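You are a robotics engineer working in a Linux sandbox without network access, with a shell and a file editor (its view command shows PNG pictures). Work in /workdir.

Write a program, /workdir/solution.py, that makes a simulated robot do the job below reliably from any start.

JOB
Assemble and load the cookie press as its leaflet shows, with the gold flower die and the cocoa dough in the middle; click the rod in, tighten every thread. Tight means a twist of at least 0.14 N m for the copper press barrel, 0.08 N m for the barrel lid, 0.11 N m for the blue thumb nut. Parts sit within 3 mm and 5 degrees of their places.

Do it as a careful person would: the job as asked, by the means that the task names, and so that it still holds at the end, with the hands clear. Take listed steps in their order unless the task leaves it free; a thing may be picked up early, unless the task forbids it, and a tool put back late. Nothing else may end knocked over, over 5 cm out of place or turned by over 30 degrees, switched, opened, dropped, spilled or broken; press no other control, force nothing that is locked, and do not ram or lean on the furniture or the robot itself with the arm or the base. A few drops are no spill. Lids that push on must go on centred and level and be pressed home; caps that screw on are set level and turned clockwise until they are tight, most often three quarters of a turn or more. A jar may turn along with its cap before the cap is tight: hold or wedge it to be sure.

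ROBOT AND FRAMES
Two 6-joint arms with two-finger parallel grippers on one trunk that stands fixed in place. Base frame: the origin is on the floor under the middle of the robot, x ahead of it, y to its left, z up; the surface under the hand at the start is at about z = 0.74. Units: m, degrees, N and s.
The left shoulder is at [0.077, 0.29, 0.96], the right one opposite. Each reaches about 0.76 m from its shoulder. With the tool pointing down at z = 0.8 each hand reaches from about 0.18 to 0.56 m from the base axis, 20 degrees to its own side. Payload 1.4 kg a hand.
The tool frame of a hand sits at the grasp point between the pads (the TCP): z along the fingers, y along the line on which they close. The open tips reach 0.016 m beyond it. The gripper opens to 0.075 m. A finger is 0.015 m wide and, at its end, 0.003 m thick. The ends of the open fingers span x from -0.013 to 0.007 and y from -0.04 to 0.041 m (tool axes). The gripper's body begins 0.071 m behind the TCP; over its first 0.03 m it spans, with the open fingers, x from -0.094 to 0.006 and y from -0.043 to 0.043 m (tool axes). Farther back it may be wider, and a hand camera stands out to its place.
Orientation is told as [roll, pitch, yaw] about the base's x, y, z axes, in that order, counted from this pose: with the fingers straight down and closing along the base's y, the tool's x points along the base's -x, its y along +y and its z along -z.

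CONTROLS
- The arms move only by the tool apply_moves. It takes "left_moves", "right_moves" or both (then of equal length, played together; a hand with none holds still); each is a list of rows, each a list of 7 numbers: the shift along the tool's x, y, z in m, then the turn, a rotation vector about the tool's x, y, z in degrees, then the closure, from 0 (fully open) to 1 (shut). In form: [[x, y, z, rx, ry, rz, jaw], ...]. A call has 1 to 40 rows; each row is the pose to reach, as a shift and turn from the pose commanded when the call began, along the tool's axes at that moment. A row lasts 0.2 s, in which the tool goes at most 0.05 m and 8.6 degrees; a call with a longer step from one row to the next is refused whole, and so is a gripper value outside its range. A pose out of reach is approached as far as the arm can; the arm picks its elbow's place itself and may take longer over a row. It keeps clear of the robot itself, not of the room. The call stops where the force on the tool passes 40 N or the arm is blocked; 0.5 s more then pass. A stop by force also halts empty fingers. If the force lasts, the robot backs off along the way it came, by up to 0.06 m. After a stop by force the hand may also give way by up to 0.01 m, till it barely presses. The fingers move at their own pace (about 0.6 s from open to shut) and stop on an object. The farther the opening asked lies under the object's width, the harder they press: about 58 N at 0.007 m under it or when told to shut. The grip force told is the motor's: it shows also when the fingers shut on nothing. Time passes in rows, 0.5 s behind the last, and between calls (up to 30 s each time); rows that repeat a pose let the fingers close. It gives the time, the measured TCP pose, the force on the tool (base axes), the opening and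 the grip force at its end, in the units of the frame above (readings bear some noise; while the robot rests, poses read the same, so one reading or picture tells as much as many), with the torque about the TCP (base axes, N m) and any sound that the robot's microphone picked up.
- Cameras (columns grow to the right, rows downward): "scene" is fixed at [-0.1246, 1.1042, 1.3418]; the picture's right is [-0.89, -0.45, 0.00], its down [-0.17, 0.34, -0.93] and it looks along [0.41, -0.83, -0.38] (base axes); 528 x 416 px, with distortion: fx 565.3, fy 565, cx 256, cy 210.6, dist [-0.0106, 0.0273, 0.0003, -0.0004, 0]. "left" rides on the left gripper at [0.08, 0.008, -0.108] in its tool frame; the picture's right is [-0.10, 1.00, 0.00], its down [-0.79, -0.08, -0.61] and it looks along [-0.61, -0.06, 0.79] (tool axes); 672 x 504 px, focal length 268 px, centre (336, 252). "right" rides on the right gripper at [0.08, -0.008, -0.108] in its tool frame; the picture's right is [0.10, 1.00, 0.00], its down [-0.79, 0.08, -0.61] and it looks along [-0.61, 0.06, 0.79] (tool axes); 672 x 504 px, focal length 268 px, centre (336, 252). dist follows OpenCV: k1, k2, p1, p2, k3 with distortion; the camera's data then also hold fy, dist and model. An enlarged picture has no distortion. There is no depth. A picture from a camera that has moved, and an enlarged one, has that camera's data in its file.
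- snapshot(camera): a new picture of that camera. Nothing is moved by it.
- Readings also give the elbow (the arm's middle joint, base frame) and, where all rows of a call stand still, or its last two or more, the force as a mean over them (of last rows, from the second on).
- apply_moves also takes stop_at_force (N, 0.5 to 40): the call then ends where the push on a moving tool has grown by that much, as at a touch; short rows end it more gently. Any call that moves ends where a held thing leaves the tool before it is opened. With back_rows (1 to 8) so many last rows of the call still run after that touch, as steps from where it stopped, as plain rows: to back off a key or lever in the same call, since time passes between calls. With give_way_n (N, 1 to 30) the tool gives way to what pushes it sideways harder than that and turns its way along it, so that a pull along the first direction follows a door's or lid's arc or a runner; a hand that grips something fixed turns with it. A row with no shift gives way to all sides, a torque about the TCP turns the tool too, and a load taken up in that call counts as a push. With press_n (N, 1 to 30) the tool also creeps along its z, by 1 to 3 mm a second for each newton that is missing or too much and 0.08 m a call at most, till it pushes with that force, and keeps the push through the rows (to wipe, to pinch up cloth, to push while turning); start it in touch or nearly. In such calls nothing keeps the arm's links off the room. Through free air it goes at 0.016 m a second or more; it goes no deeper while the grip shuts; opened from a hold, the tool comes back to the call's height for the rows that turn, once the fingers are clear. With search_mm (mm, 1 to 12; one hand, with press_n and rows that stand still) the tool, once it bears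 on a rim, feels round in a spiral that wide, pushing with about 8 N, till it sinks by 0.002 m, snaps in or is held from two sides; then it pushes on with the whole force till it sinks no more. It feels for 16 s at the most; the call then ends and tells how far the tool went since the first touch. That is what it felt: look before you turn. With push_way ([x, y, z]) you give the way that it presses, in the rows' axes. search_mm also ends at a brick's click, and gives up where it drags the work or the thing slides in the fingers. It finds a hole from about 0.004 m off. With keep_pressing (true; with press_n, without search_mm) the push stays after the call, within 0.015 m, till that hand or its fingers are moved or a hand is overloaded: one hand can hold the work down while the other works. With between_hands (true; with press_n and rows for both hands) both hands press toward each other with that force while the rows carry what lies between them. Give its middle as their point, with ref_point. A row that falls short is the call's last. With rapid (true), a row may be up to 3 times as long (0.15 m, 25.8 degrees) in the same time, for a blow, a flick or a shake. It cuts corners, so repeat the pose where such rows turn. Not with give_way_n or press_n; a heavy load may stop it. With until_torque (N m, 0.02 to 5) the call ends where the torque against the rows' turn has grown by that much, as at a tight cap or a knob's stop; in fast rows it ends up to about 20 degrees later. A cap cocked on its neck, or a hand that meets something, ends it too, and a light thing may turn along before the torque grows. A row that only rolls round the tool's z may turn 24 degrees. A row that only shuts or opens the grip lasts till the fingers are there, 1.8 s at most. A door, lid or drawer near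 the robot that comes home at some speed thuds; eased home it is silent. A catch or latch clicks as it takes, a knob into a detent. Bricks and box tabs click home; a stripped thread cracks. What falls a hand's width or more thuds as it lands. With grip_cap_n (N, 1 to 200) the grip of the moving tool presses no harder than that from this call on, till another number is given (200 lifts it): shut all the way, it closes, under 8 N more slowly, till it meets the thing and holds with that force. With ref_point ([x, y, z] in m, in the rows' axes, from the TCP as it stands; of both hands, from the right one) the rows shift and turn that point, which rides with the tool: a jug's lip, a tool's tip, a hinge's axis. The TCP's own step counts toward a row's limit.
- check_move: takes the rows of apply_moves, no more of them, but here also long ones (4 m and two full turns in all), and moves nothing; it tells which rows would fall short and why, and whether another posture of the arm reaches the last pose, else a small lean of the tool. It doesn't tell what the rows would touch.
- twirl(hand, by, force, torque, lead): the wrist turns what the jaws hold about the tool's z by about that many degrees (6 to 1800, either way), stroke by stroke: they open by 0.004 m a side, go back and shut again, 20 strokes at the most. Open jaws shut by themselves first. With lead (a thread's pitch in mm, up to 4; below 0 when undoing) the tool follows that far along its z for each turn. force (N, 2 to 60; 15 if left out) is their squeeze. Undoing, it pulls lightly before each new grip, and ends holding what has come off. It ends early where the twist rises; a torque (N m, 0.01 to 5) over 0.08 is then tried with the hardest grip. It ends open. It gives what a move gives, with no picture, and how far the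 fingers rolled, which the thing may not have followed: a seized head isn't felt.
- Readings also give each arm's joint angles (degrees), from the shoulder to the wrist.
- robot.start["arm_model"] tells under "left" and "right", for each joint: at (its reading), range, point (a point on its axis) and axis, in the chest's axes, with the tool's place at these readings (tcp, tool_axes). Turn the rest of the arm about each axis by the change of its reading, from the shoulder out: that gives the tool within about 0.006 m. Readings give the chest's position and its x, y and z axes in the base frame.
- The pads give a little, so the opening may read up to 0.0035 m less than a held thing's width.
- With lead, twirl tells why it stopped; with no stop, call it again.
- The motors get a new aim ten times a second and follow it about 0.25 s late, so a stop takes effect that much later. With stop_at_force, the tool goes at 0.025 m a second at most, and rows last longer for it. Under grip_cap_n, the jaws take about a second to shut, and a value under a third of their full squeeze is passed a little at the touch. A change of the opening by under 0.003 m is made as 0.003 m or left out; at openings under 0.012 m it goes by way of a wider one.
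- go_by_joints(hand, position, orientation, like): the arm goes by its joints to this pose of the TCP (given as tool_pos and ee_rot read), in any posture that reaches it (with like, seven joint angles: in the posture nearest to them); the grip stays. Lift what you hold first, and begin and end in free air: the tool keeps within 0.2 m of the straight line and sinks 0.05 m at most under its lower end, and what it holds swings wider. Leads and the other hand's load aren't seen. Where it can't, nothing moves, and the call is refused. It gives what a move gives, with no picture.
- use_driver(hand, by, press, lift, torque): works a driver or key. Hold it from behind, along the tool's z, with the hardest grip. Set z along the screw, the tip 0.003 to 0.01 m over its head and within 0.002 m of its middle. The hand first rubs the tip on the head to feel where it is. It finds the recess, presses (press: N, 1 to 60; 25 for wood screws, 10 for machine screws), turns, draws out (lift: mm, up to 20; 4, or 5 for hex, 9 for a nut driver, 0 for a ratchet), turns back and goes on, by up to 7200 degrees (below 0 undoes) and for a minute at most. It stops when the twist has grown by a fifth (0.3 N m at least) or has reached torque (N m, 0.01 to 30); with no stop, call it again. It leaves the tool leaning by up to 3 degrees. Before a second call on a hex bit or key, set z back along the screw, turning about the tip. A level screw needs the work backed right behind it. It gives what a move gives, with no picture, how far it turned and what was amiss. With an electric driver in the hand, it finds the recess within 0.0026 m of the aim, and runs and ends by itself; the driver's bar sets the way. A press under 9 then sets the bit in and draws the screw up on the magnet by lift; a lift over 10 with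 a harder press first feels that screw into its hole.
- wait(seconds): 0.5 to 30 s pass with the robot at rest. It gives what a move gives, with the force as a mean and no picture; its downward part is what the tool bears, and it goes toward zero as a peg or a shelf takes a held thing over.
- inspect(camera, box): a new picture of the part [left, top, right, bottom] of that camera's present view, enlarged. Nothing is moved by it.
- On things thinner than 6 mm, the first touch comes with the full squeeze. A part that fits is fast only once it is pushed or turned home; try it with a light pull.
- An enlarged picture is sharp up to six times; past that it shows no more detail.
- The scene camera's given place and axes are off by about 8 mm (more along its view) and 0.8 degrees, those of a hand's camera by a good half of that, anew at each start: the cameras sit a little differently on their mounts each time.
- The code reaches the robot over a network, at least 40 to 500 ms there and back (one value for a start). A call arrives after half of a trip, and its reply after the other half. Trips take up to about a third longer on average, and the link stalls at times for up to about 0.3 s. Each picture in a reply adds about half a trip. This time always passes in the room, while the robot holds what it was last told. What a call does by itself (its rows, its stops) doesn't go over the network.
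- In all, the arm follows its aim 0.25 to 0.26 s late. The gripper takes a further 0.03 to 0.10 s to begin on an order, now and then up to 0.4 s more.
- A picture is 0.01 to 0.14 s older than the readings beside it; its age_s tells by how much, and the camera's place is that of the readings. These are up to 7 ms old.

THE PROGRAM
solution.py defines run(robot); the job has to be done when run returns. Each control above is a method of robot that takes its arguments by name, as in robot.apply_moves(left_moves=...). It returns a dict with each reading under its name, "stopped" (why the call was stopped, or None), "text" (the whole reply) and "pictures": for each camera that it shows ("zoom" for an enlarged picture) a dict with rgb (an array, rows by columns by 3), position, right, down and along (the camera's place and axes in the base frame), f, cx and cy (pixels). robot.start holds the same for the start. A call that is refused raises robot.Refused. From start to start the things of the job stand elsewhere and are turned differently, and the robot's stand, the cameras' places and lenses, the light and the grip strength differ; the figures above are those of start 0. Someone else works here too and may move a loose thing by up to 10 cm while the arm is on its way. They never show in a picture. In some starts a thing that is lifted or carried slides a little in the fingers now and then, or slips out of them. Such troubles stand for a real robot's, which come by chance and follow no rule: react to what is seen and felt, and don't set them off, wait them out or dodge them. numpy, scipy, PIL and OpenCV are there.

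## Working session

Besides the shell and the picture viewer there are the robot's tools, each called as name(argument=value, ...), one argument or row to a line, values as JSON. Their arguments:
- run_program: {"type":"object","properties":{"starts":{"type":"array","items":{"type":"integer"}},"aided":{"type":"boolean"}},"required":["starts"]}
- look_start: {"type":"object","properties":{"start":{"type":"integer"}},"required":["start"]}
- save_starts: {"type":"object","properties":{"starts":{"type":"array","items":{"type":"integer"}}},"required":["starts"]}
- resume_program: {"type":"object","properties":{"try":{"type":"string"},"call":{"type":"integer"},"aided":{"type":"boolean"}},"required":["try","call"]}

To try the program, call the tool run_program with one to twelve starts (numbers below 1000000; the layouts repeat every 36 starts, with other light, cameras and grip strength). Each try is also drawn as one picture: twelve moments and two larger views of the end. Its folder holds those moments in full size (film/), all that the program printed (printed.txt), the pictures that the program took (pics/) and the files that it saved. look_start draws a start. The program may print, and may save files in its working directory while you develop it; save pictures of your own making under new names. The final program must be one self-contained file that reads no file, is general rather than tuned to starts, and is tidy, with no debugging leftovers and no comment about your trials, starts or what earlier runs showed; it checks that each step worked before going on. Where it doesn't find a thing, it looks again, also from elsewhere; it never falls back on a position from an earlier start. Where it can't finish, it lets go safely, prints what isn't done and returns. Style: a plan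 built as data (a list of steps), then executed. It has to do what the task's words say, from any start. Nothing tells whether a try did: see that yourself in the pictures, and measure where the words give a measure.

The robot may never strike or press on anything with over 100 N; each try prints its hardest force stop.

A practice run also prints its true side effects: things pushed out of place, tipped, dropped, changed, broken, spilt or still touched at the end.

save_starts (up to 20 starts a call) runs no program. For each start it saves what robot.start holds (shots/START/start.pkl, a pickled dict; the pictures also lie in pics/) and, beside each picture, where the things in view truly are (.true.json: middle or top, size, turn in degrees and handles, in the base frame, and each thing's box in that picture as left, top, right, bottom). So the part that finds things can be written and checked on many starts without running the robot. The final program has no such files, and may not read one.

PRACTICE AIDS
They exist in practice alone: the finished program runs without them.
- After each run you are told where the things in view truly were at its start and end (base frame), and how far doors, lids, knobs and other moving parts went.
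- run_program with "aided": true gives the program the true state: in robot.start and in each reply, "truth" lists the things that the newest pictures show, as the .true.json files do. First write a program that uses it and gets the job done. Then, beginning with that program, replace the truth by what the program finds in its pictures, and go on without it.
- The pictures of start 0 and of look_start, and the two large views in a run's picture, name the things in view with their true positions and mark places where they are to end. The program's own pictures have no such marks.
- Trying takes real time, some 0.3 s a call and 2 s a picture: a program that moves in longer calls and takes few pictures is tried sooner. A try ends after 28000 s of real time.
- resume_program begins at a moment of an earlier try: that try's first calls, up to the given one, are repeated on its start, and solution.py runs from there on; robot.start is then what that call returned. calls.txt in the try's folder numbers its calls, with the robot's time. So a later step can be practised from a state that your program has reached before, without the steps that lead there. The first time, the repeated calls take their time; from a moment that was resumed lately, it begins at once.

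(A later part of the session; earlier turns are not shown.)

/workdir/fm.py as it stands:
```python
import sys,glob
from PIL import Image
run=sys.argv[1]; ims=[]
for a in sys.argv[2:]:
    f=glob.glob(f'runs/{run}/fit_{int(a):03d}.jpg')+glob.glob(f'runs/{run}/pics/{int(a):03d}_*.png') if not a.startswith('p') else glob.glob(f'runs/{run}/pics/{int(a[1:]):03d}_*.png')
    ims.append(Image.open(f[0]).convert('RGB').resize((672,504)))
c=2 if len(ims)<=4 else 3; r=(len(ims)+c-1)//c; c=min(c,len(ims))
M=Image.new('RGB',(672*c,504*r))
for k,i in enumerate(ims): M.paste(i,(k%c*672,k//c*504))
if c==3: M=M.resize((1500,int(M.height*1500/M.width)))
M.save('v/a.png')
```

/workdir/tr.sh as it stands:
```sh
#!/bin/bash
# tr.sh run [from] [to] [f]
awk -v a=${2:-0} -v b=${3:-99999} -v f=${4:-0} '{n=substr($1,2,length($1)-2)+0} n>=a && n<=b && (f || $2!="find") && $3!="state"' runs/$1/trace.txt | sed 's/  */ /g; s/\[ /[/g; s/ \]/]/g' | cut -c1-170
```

```bash
cd /workdir && ./tr.sh 107_start88 0 130 | tail -70; cat src/hands.py
```

```text
[83] in_place die False [0.5 -0.63 8.26] tilt 0.3
[108] take die left cost 3.3 lean 0 w 46.1 f 17.2 grip err [0.35 0.01 0.27] [-0.29 0.44 0.15]
[125] HEARD heard: thud, thud
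[125] STOPPED stopped in row 31 (right hand): the held thing left the tool; the commanded pose is now the measured one
[125] !! insert die: the right arm was stopped: stopped in row 31 (right hand): the held thing left the tool; the commanded pose is now the measured one


ON_TABLE = np.array([0.004, 0.004, 0.002, 0.004, 0.004, 0.004])
NEARBY = np.array([0.0015, 0.0015, 0.0015, 0.004, 0.004, 0.004])
UNDER_HAND = np.array([0.0015, 0.0015, 0.0006, 0.001, 0.001, 0.001])
PERCHED = np.array([0.002, 0.002, 0.003, 0.03, 0.03, 0.004])
LEANING = np.array([0.0015, 0.0015, 0.001, 0.015, 0.015, 0.3])
IN_HAND = np.array([0.002, 0.0006, 0.002, 0.012, 0.03, 0.01])
SLIPPED = np.array([0.008, 0.002, 0.008, 0.03, 0.15, 0.03])
PAD = np.array([0, 0, 0.012])


def upright(T, position):
    return pose(position, rot(swing(T[:3, 2], UP)) @ T[:3, :3])


def tilt(T):
    return math.degrees(math.acos(min(T[2, 2], 1)))


class Hands:
    """Looking closely, taking, carrying, setting down and turning."""

    def __init__(self, world):
        self.world = world

    def close_up(self, arm, thing, margin):
        corners = thing.corners(self.world.pose_of(thing))
        return arm.picture(corners + margin * unit(corners - corners.mean(0)))

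    def spot(self, arm, thing, spread=ON_TABLE, least=0.4):
        """Measure where a thing stands. A lying barrel is also tried end for end."""
        guesses, fits = [thing.T], []
        if thing.name == "handle" or tilt(thing.T) > 45:
            spread = np.r_[spread[:5], 12 * spread[5]]
        if tilt(thing.T) > 45:
            guesses.append(turned(thing.T, math.pi * UP, thing.middle()))
        for wider in (1, 2.5):
            picture = self.close_up(arm, thing, 2.5 * wider * spread[0])
            fits += [self.world.find(picture, thing, spread * [wider, wider, 1, 1, 1, 1], guess=guess) for guess in guesses]
            fit = best_of(fits)
            if fit and fit.support > 0.6:
                break
        if fit is None or fit.support < least:
            raise Lost(thing, "where it was")
        if thing.name == "foot":
            # From afar a picture tells the distance less well than the table's height does.
            sight = fit.T[:3, 3] - picture.T[:3, 3]
            fit.T[:3, 3] += (TABLE - fit.T[2, 3]) * sight / sight[2] / (1 + 0.12 / (sight @ sight))
        self.world.move(thing, fit.T)

    def holds(self, arm):
        return arm.spans(PARTS[arm.held.name].width, 0.006)

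    def feel(self, arm, margin=0.008):
        """Measure how the held part lies in the fingers; gives the picture. Only that tells whether a brittle one is still there."""
        thing, brittle = arm.held, PARTS[arm.held.name].force is None
        if not self.holds(arm):
            raise Lost(thing, "in the fingers")
        picture = self.close_up(arm, thing, margin)
        fit = self.world.find(picture, thing, IN_HAND, arm.tool[:3, :3])
        if fit is None or fit.support < (0.65 if brittle else 0.5):
            fit = best_of([fit, self.world.find(picture, thing, SLIPPED, arm.tool[:3, :3], count=8)])
        near = fit and np.linalg.norm(thing.middle(fit.T) - thing.middle()) < 0.016
        if fit and fit.support > (0.25 if near else 1 if brittle else 0.6):
            thing.grip = inv(arm.tool) @ fit.T
        elif brittle:
            raise Lost(thing, "in the fingers")
        if thing.name == "rod":
            self.feel_rod(arm, picture)
        return picture

    def feel_rod(self, arm, picture):
        """Note if the held rod has slid along its length. Its shaft looks the same then, but is smooth only up to three sharp steps."""
        rod, drops = arm.held, np.arange(-0.008, 0.042, 0.0005)
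        T = inv(picture.T) @ self.world.pose_of(rod)
        front = unit(inv(T)[:3, 3] * [1, 1, 0])

        def sharpness(radius, height):
            points = [radius * front + side * np.cross(UP, front) + np.outer(height + end - drops, UP)
                      for end in (-0.0006, 0.0006) for side in (-0.0012, 0, 0.0012)]
            colours = picture.sample(picture.smooth(), picture.project(apply(T, np.array(points)))) + 15
            step = np.linalg.norm(np.log(colours[:3].mean(0) / colours[3:].mean(0)), axis=-1)
            return step / (step + 0.5)

        steps = np.array([2 * sharpness(0.005, 0.0719), sharpness(0.004, 0.082), sharpness(0.0023, 0.094)])
        shaft = np.max([sharpness(0.005, height) for height in np.arange(0.045, 0.07, 0.001)], 0)
        score = (steps + 2 * ndimage.maximum_filter1d(steps, 5)).sum(0) / 3 - 2 * shaft
        if score.max() > 1.2 and abs(drops[score.argmax()]) > 0.002:
            rod.grip = rod.grip @ pose(-drops[score.argmax()] * UP)
            fit = self.world.find(picture, rod, IN_HAND * 0.5, arm.tool[:3, :3], count=1)
            rod.grip = inv(arm.tool) @ fit.T if fit else rod.grip

    def upside_down(self, arm):
        """Whether the floor of the held die is uppermost, to judge by the height at which its holes show."""
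        picture = self.feel(arm)
        T, spread = inv(picture.T) @ self.world.pose_of(arm.held), [0.0003] * 3 + [0.002, 0.002, 0.2]
        low, high = [best_of(locate(picture, [(HOLES, pose(height * UP))], T @ turn, T, spread, count=1) for turn in TURNS[:4])
                     for height in (0, 0.0049)]
        return bool(high) and high.merit > max(0.45, low.merit if low else 0)

    def find_press(self, picture, T, spread):
        """Fit the press with its foot near T. Through a held barrel, the holes of the die show better than anything else."""
        world, press = self.world, self.world.press()
        fits = [world.find(picture, press, spread, guess=T, count=2)]
        if picture.arm.held.name == "barrel":
            press.body = [(HOLES, pose(PARTS["die"].rest * UP))]
            fits += [world.find(picture, press, [*spread[:5], 0.2], guess=T @ turn, count=1) for turn in TURNS[:4]]
        return best_of(fit for fit in fits if fit and fit.seen > 0.03)

    def sight(self, arm):
        """Measure the held part and the press under it in one picture. Gives how far the press is from where it was thought.

        Under the nut there shows little but the handle, whose play makes it no guide."""
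        foot = self.world.pressed[0]
        fit = self.find_press(self.feel(arm, 0.018), foot.T, UNDER_HAND)
        if fit and fit.support < 0.25 and fit.seen > 0.1:
            raise Lost(foot, "under the hand")
        if fit is None or fit.support < 0.55 or arm.held.name == "nut":
            return np.zeros(3)
        level = (arm.held.T - foot.T)[2, 3] * UP
        shift = apply(fit.T, level) - apply(foot.T, level)
        self.world.move(foot, shifted(foot.T, shift))
        return shift

    def approach(self, arm, goal, rise, opening=None):
        """Go to a pose that much above the goal, with the other hand out of the way."""
        if not self.world.other(arm).anchored:
            self.world.park(self.world.other(arm))
        if opening:
            arm.open_on_the_way(opening)
        self.world.travel(arm, shifted(goal, rise * UP))

    def rise(self, arm, height):
        """Go straight up, or as steeply as the arm's reach allows."""
        inward = unit((arm.base - arm.tool[:3, 3]) * [1, 1, 0])
        goals = np.array([shifted(arm.tool, height * (up * UP + back * inward))
                          for up, back in ((1, 0), (0.8, 0), (1, 0.15), (1, 0.3), (1, -0.3), (1, 0.6), (1, 1), (0.5, 0))])
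        arm.slide(goals[np.argmax(np.minimum(arm.chain.solve(goals)[1], 0.015))], speed=0.012)

    def shut(self, arm, thing, force):
        """Close the fingers on a part; gives its pose in the hand."""
        part = PARTS[thing.name]
        if force:
            arm.set_jaw(0, force)
        else:
            arm.pinch(part.width)
        if not (arm.spans(part.width, 0.004) or arm.rest().spans(part.width, 0.004)):
            arm.set_jaw(opening_for(thing))
            raise Lost(thing, "between the fingers")
        grip = inv(arm.tool) @ thing.T
        return shifted(grip, [0, -apply(grip, apply(inv(grip), PAD) * UP)[1], 0])

    def take(self, thing, move):
        """Take a part and lift it clear."""
        arm, part = move.arm, PARTS[thing.name]
        self.approach(arm, move.start @ move.grasp, part.rise, opening_for(thing))
        planned = inv(thing.T) @ move.start
        for spread in (ON_TABLE, NEARBY):
            before = thing.T
            try:
                self.spot(arm, thing, np.maximum(spread, PERCHED) if self.world.on_press(thing.middle()) else spread)
            except Lost:
                if spread is ON_TABLE:
                    raise
            if gap(before, thing.T)[1] > 25:
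                raise Trouble(f"the {thing.name} lies the other way round")
            arm.slide(thing.T @ planned @ move.grasp, within=0.0009, point=PAD)
        thing.T = thing.T @ planned
        thing.grip, arm.held = self.shut(arm, thing, part.force), thing
        self.rise(arm, part.rise)
        height = self.world.pose_of(thing)[2, 3]
        self.feel(arm)
        sunk = height - self.world.pose_of(thing)[2, 3]
        if sunk > 0.008:
            self.rise(arm, sunk)

    def bring(self, arm, T, within=None):
        """Take the held part straight to a pose."""
        arm.slide(T @ inv(arm.held.grip), within, arm.held.grip[:3, 3])

    def lower(self, arm, start, end, step):
        """Take the held part down in steps, until it bears on something. Joints that hardly have to move are left alone."""
        thing, forces = arm.held, [arm.force[2]]
        offset = arm.q - arm.line(start @ inv(thing.grip))[-1]
        for share in np.linspace(0, 1, int((start[2, 3] - end[2, 3]) / step + 0.5) + 1)[1:]:
            goal = between(start, end, share)
            q = arm.line(goal @ inv(thing.grip))[-1] + offset
            arm.follow([np.where(np.abs(q - arm.q) > SLACK, q, arm.q)], 0.003, learn=False)
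            arm.expect_free()
            height = self.world.pose_of(thing)[2, 3]
            lag, felt = height - goal[2, 3], arm.force[2] - np.median(forces)
            if lag > 0.007 or height < start[2, 3] - 0.002 and (lag > 0.004 or lag + felt / 1000 > 0.0045):
                break
            forces.append(arm.force[2])
        arm.relax()

    def let_go(self, arm, opening):
        thing = arm.held
        self.world.pose_of(thing)
        arm.set_jaw(opening)
        arm.held = thing.grip = None

    def set_down(self, arm, T):
        """Put the held part on the table."""
        thing, part = arm.held, PARTS[arm.held.name]
        self.approach(arm, T @ inv(thing.grip), part.rise)
        if part.force:
            self.feel(arm)
        self.bring(arm, shifted(T, 0.006 * UP), 0.002)
        self.lower(arm, shifted(T, 0.006 * UP), shifted(T, -0.009 * UP), 0.003)
        self.let_go(arm, part.opening)
        thing.T = pose([*thing.T[:2, 3], T[2, 3]], T[:3, :3])
        self.rise(arm, part.rise)
        self.spot(arm, thing)

    def take_over(self, taker, grasp):
        """Take a part out of the other hand, coming along the fingers."""
        giver = self.world.other(taker)
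        thing, part, away = giver.held, PARTS[giver.held.name], pose([0, 0, -HOLD_WAY])
        taker.open_on_the_way(part.opening)
        self.world.travel(taker, self.world.pose_of(thing) @ grasp @ away)
        try:
            for back, spread in ((0.025, 0.006), (0.008, 0.002), (0, 0.001)):
                fit = self.world.find(self.close_up(taker, thing, 0.02), thing, [spread] * 3 + [6 * spread] * 3)
                if fit is None or fit.support < 0.45:
                    raise Trouble(f"the {thing.name} does not show in the other hand")
                thing.grip = inv(giver.tool) @ fit.T
                taker.slide(fit.T @ grasp @ pose([0, 0, -back]), within=0.0009 + back / 10, point=PAD, rise=1)
            self.world.pose_of(thing)
            thing.grip = self.shut(taker, thing, part.force)
            giver.held, taker.held = None, thing
            giver.set_jaw(part.opening)
        finally:
            empty = giver if taker.held else taker
            empty.slide(empty.tool @ away)

    def turn_to(self, arm, thing, yaw):
        """Swing the open hand round a part on the press to a yaw, and shut it there. Gives the part's pose in the hand."""
        grasp, point = THREADS[thing.name].grasp, thing.T[:3, 3]
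        outward = azimuth(point - arm.base)
        now = outward + wrap(rpy(arm.tool[:3, :3])[2] - outward, 360)
        if abs(now - yaw) > 5:
            path = spun(pose(point), np.linspace(now, yaw, int(abs(now - yaw) / 3) + 2)[1:]) @ grasp
            arm.follow(arm.chain.solve(path)[0], 0.06, steady=True, rapid=True)
            arm.expect_free()
        self.spot(arm, thing, NEARBY, 0.3)
        thing.T = spun(pose(thing.T[:3, 3]), [yaw])[0]
        arm.slide(thing.T @ grasp, within=0.0012, point=PAD)
        return self.shut(arm, thing, THREADS[thing.name].force)

    def twist(self, arm, thing, grip, angles, push, limit):
        """Turn a part clockwise to each of the angles, pushing the harder the more it resists.

        Gives the twist if that passed the limit or the press began to shift, else None."""
        start, pitch = thing.T, THREADS[thing.name].pitch

        def path(a, b):
            angles = np.linspace(a, b, int(abs(b - a) / 3) + 2)[1:]
            parts = [shifted(T, -pitch * angle / 360 * UP) for T, angle in zip(spun(start, -angles), angles)]
            return arm.chain.solve(np.array(parts) @ inv(grip))[0]

        gone, twist, ended = 0.0, 0.0, False
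        if push:
            arm.follow(path(0, 0), 0.02, steady=True, push=push)
        for angle in angles:
            push = min(push * (1.15 if twist > 0.6 * limit else 1), 26)
            arm.follow(path(gone, angle), 0.03 if push else 0.05, steady=True, push=push, rapid=not push)
            arm.expect_free()
            gone, twist, now = angle, arm.torque[2], arm.tool @ grip
            if twist > limit:
                twist = (twist + arm.rest().torque[2]) / 2
            ended = twist > limit or np.linalg.norm((now - start)[:2, 3]) > 0.005 or tilt(now) > 3
            if ended:
                break
        gone -= wrap(math.degrees(angle_about(UP, start[:3, 0], now[:3, 0])) + gone, 360)
        if push or ended:
            arm.follow(path(gone, gone), 0.02, steady=True, push=push / 2)
        thing.T, thing.screwed = shifted(start, -pitch * gone / 360 * UP), thing.screwed + gone
        return twist if ended else None
```

View /workdir/runs/107_start88/film.png

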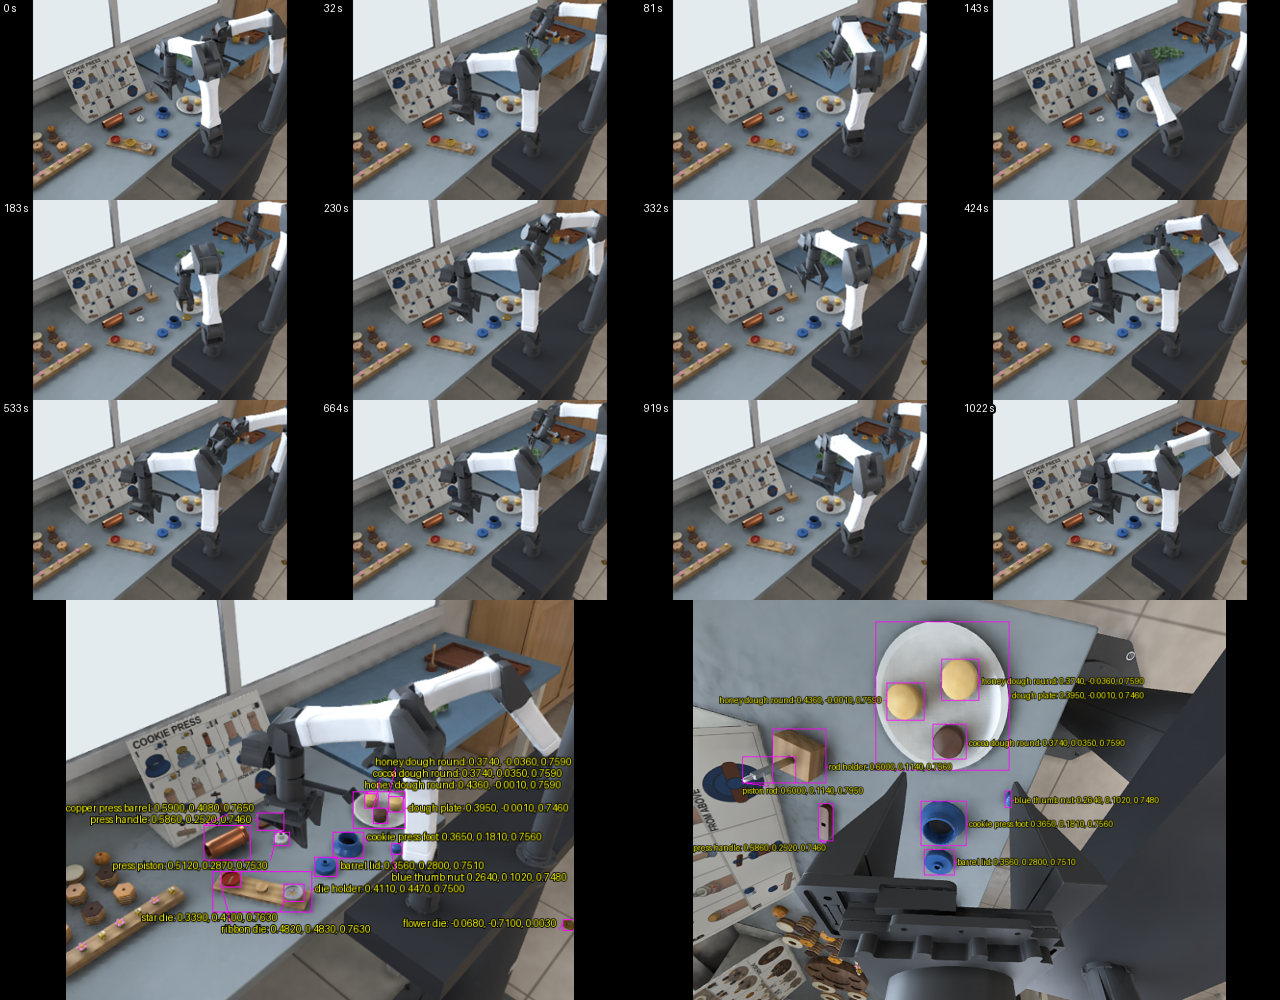

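```bash
cd /workdir && ./tr.sh 107_start88 100 126 1 | tail -60; grep -n "" runs/107_start88/calls.txt | sed -n '185,212p' | cut -c1-220; ls runs/107_start88 | grep fit | tr '\n' ' ' | cut -c1-900
```

```text
[102] find die sup 0.49 seen 405 shift [0.35 1.44 0.47] turn [-0.1 0.05 0.]
[103] find die sup 0.48 seen 405 shift [0.48 1.44 0.39] turn [-0.12 0.05 0.]
[108] find die sup 0.46 seen 383 shift [0.15 -0.32 -0.48] turn [0.05 -0.19 0.]
[108] find die sup 0.46 seen 382 shift [0.16 -0.33 -0.51] turn [0.04 -0.23 0.01]
[108] take die left cost 3.3 lean 0 w 46.1 f 17.2 grip err [0.35 0.01 0.27] [-0.29 0.44 0.15]
[109] find die sup 0.46 seen 383 shift [0.01 0.01 0.] turn [0.05 -0.05 0.]
[109] find die sup 0.46 seen 383 shift [0.01 0.01 -0.01] turn [0.04 -0.04 0.01]
[111] find die sup 0.47 seen 383 shift [-0.01 -0.1 0.] turn [0.19 -0. 0.09]
[111] find die sup 0.47 seen 384 shift [-0.05 -0.17 0.01] turn [0.29 0.01 -0.01]
[113] find die sup 0.82 seen 217 shift [-3.56 -3.06 -1.55] turn [0.17 0.22 -0.24]
[115] find die sup 0.83 seen 205 shift [1.08 1.03 0.02] turn [-0.1 -0.04 -0.19]
[117] find die sup 0.79 seen 214 shift [-0.14 0.09 0.75] turn [-0.02 0. 0.02]
[125] HEARD heard: thud, thud
[125] STOPPED stopped in row 31 (right hand): the held thing left the tool; the commanded pose is now the measured one
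[125] !! insert die: the right arm was stopped: stopped in row 31 (right hand): the held thing left the tool; the commanded pose is now the measured one
185:185 424.3 s apply_moves
186:186 424.4 s snapshot
187:187 428.8 s apply_moves
188:188 428.9 s snapshot
189:189 432.6 s apply_moves
190:190 432.8 s snapshot
191:191 439.0 s apply_moves
192:192 439.3 s snapshot
193:193 447.9 s apply_moves
194:194 454.5 s apply_moves
195:195 454.7 s snapshot
196:196 458.6 s apply_moves
197:197 458.8 s snapshot
198:198 465.9 s apply_moves
199:199 466.1 s snapshot
200:200 469.0 s apply_moves
201:201 469.1 s snapshot
202:202 473.8 s apply_moves
203:203 473.9 s snapshot
204:204 478.4 s apply_moves
205:205 478.6 s snapshot
206:206 482.3 s apply_moves
207:207 482.4 s snapshot
208:208 490.0 s apply_moves
209:209 490.2 s snapshot
210:210 498.9 s apply_moves
211:211 500.2 s apply_moves
212:212 500.3 s snapshot
fit_076.jpg fit_077.jpg fit_079.jpg fit_080.jpg fit_082.jpg fit_083.jpg fit_096.jpg fit_097.jpg fit_102.jpg fit_103.jpg fit_108.jpg fit_109.jpg fit_111.jpg fit_113.jpg fit_115.jpg fit_117.jpg 
```

```bash
cd /workdir && python3 fm.py 107_start88 111 113 115 117; sed -n '108,128p' runs/107_start88/calls.txt | cut -c1-200; cat lg.py; cat dv.py | head -60
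```

```text
108 242.6 s inspect
109 242.9 s inspect
110 245.1 s apply_moves
111 246.0 s apply_moves
112 246.9 s apply_moves
113 247.8 s apply_moves
114 247.9 s inspect
115 248.2 s inspect
116 249.3 s apply_moves
117 250.2 s apply_moves
118 252.4 s apply_moves
119 254.0 s apply_moves
120 254.2 s inspect
121 254.8 s inspect
122 262.9 s apply_moves
123 263.0 s inspect
124 272.0 s apply_moves
125 272.2 s inspect
126 274.6 s apply_moves
127 274.7 s inspect
128 276.5 s apply_moves
from dv import *
run='runs/'+sys.argv[1]; a,b=int(sys.argv[2]),int(sys.argv[3])
F=Fake(run); st=sorted(glob.glob(run+'/state_*.pkl'))[0]; job=loadstate(st); W=job.world
T0=None
for n,name,tag,d in F.L:
    if name=='note' and tag=='send' and a<=n<=b:
        arm=getattr(W,d['side']); T=arm.chain.forward(d['q1']+arm.offsets); A=arm.chain.forward(d['aims'][-1]+arm.offsets)
        if T0 is None: T0=T
        r=[x for x in F.L if x[0]==n and x[1]!='note'][0][3]
        print(n,len(d['aims']),'t%.1f'%r['t'],'p',((T-T0)[:3,3]*1000).round(1),'rpy',rpy(T[:3,:3]).round(1),'aim',((A-T)[:3,3]*1000).round(0),'%.1f'%wrap(rpy(A[:3,:3])[2]-rpy(T[:3,:3])[2],360),'F',d['force'],'T',d['torque'],'w%.1f'%(r[d['side']+'_width']*1000),' '.join(l for l in r['text'].splitlines() if 'heard' in l))
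import sys,json,pickle,glob,os,time
for _m in open('/workdir/src/ORDER').read().split(): exec(compile(open(f'/workdir/src/{_m}.py').read(),f'/workdir/src/{_m}.py','exec'))
_s=open('/workdir/exp/dev.py').read(); exec(_s[_s.index('NAMES ='):_s.index('def tell_truth')]); exec(_s[_s.index('def draw'):_s.index('_find =')])
from PIL import Image
np.set_printoptions(precision=2,suppress=True,linewidth=200)
def picdata(f):
    d=json.load(open(f[:-4]+'.json')); d['rgb']=np.array(Image.open(f).convert('RGB')); return d
def loadpic(f):
    d=picdata(f); p=Picture(d); p.T=camera_pose(d); p.name=f
    return p
def loadlog(run):
    L=[]; f=open(run+'/log.pkl','rb')
    while True:
        try: L.append(pickle.load(f))
        except EOFError: return L
class Fake:
    def __init__(s,run):
        s.L=loadlog(run); s.start=dict(s.L[0][3]); s.start['pictures']={h:picdata(f'{run}/pics/000_{h}.png') for h in ('left','right')}
def savemont(imgs,out='v/a.png',cols=3,scale=1):
    if scale!=1: imgs=[cv2.resize(i,None,fx=scale,fy=scale,interpolation=cv2.INTER_AREA) for i in imgs]
    h=max(i.shape[0] for i in imgs); w=max(i.shape[1] for i in imgs); rows=(len(imgs)+cols-1)//cols
    M=np.zeros((h*rows,w*cols,3),np.uint8)
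    for k,i in enumerate(imgs): M[(k//cols)*h:(k//cols)*h+i.shape[0],(k%cols)*w:(k%cols)*w+i.shape[1]]=i
    Image.fromarray(M).save(out)
class Loader(pickle.Unpickler):
    def persistent_load(self, p):
        return None if p[0] in('robot','none') else PARTS[p[1]] if p[0] == 'part' else globals()[p[1]]
def loadstate(f):
    job=Loader(open(f,'rb')).load()[1]; job.__dict__.setdefault('lost', None); job.world.__dict__.setdefault('shunned', []); return job
def picfiles(run,L):
    fs=sorted([f for f in glob.glob(run+'/pics/*.png') if not os.path.basename(f).startswith('000')],key=lambda f:int(os.path.basename(f).split('_')[0]))
    return dict(zip([x[0] for x in L if x[1] in('inspect','snapshot')],fs))
```

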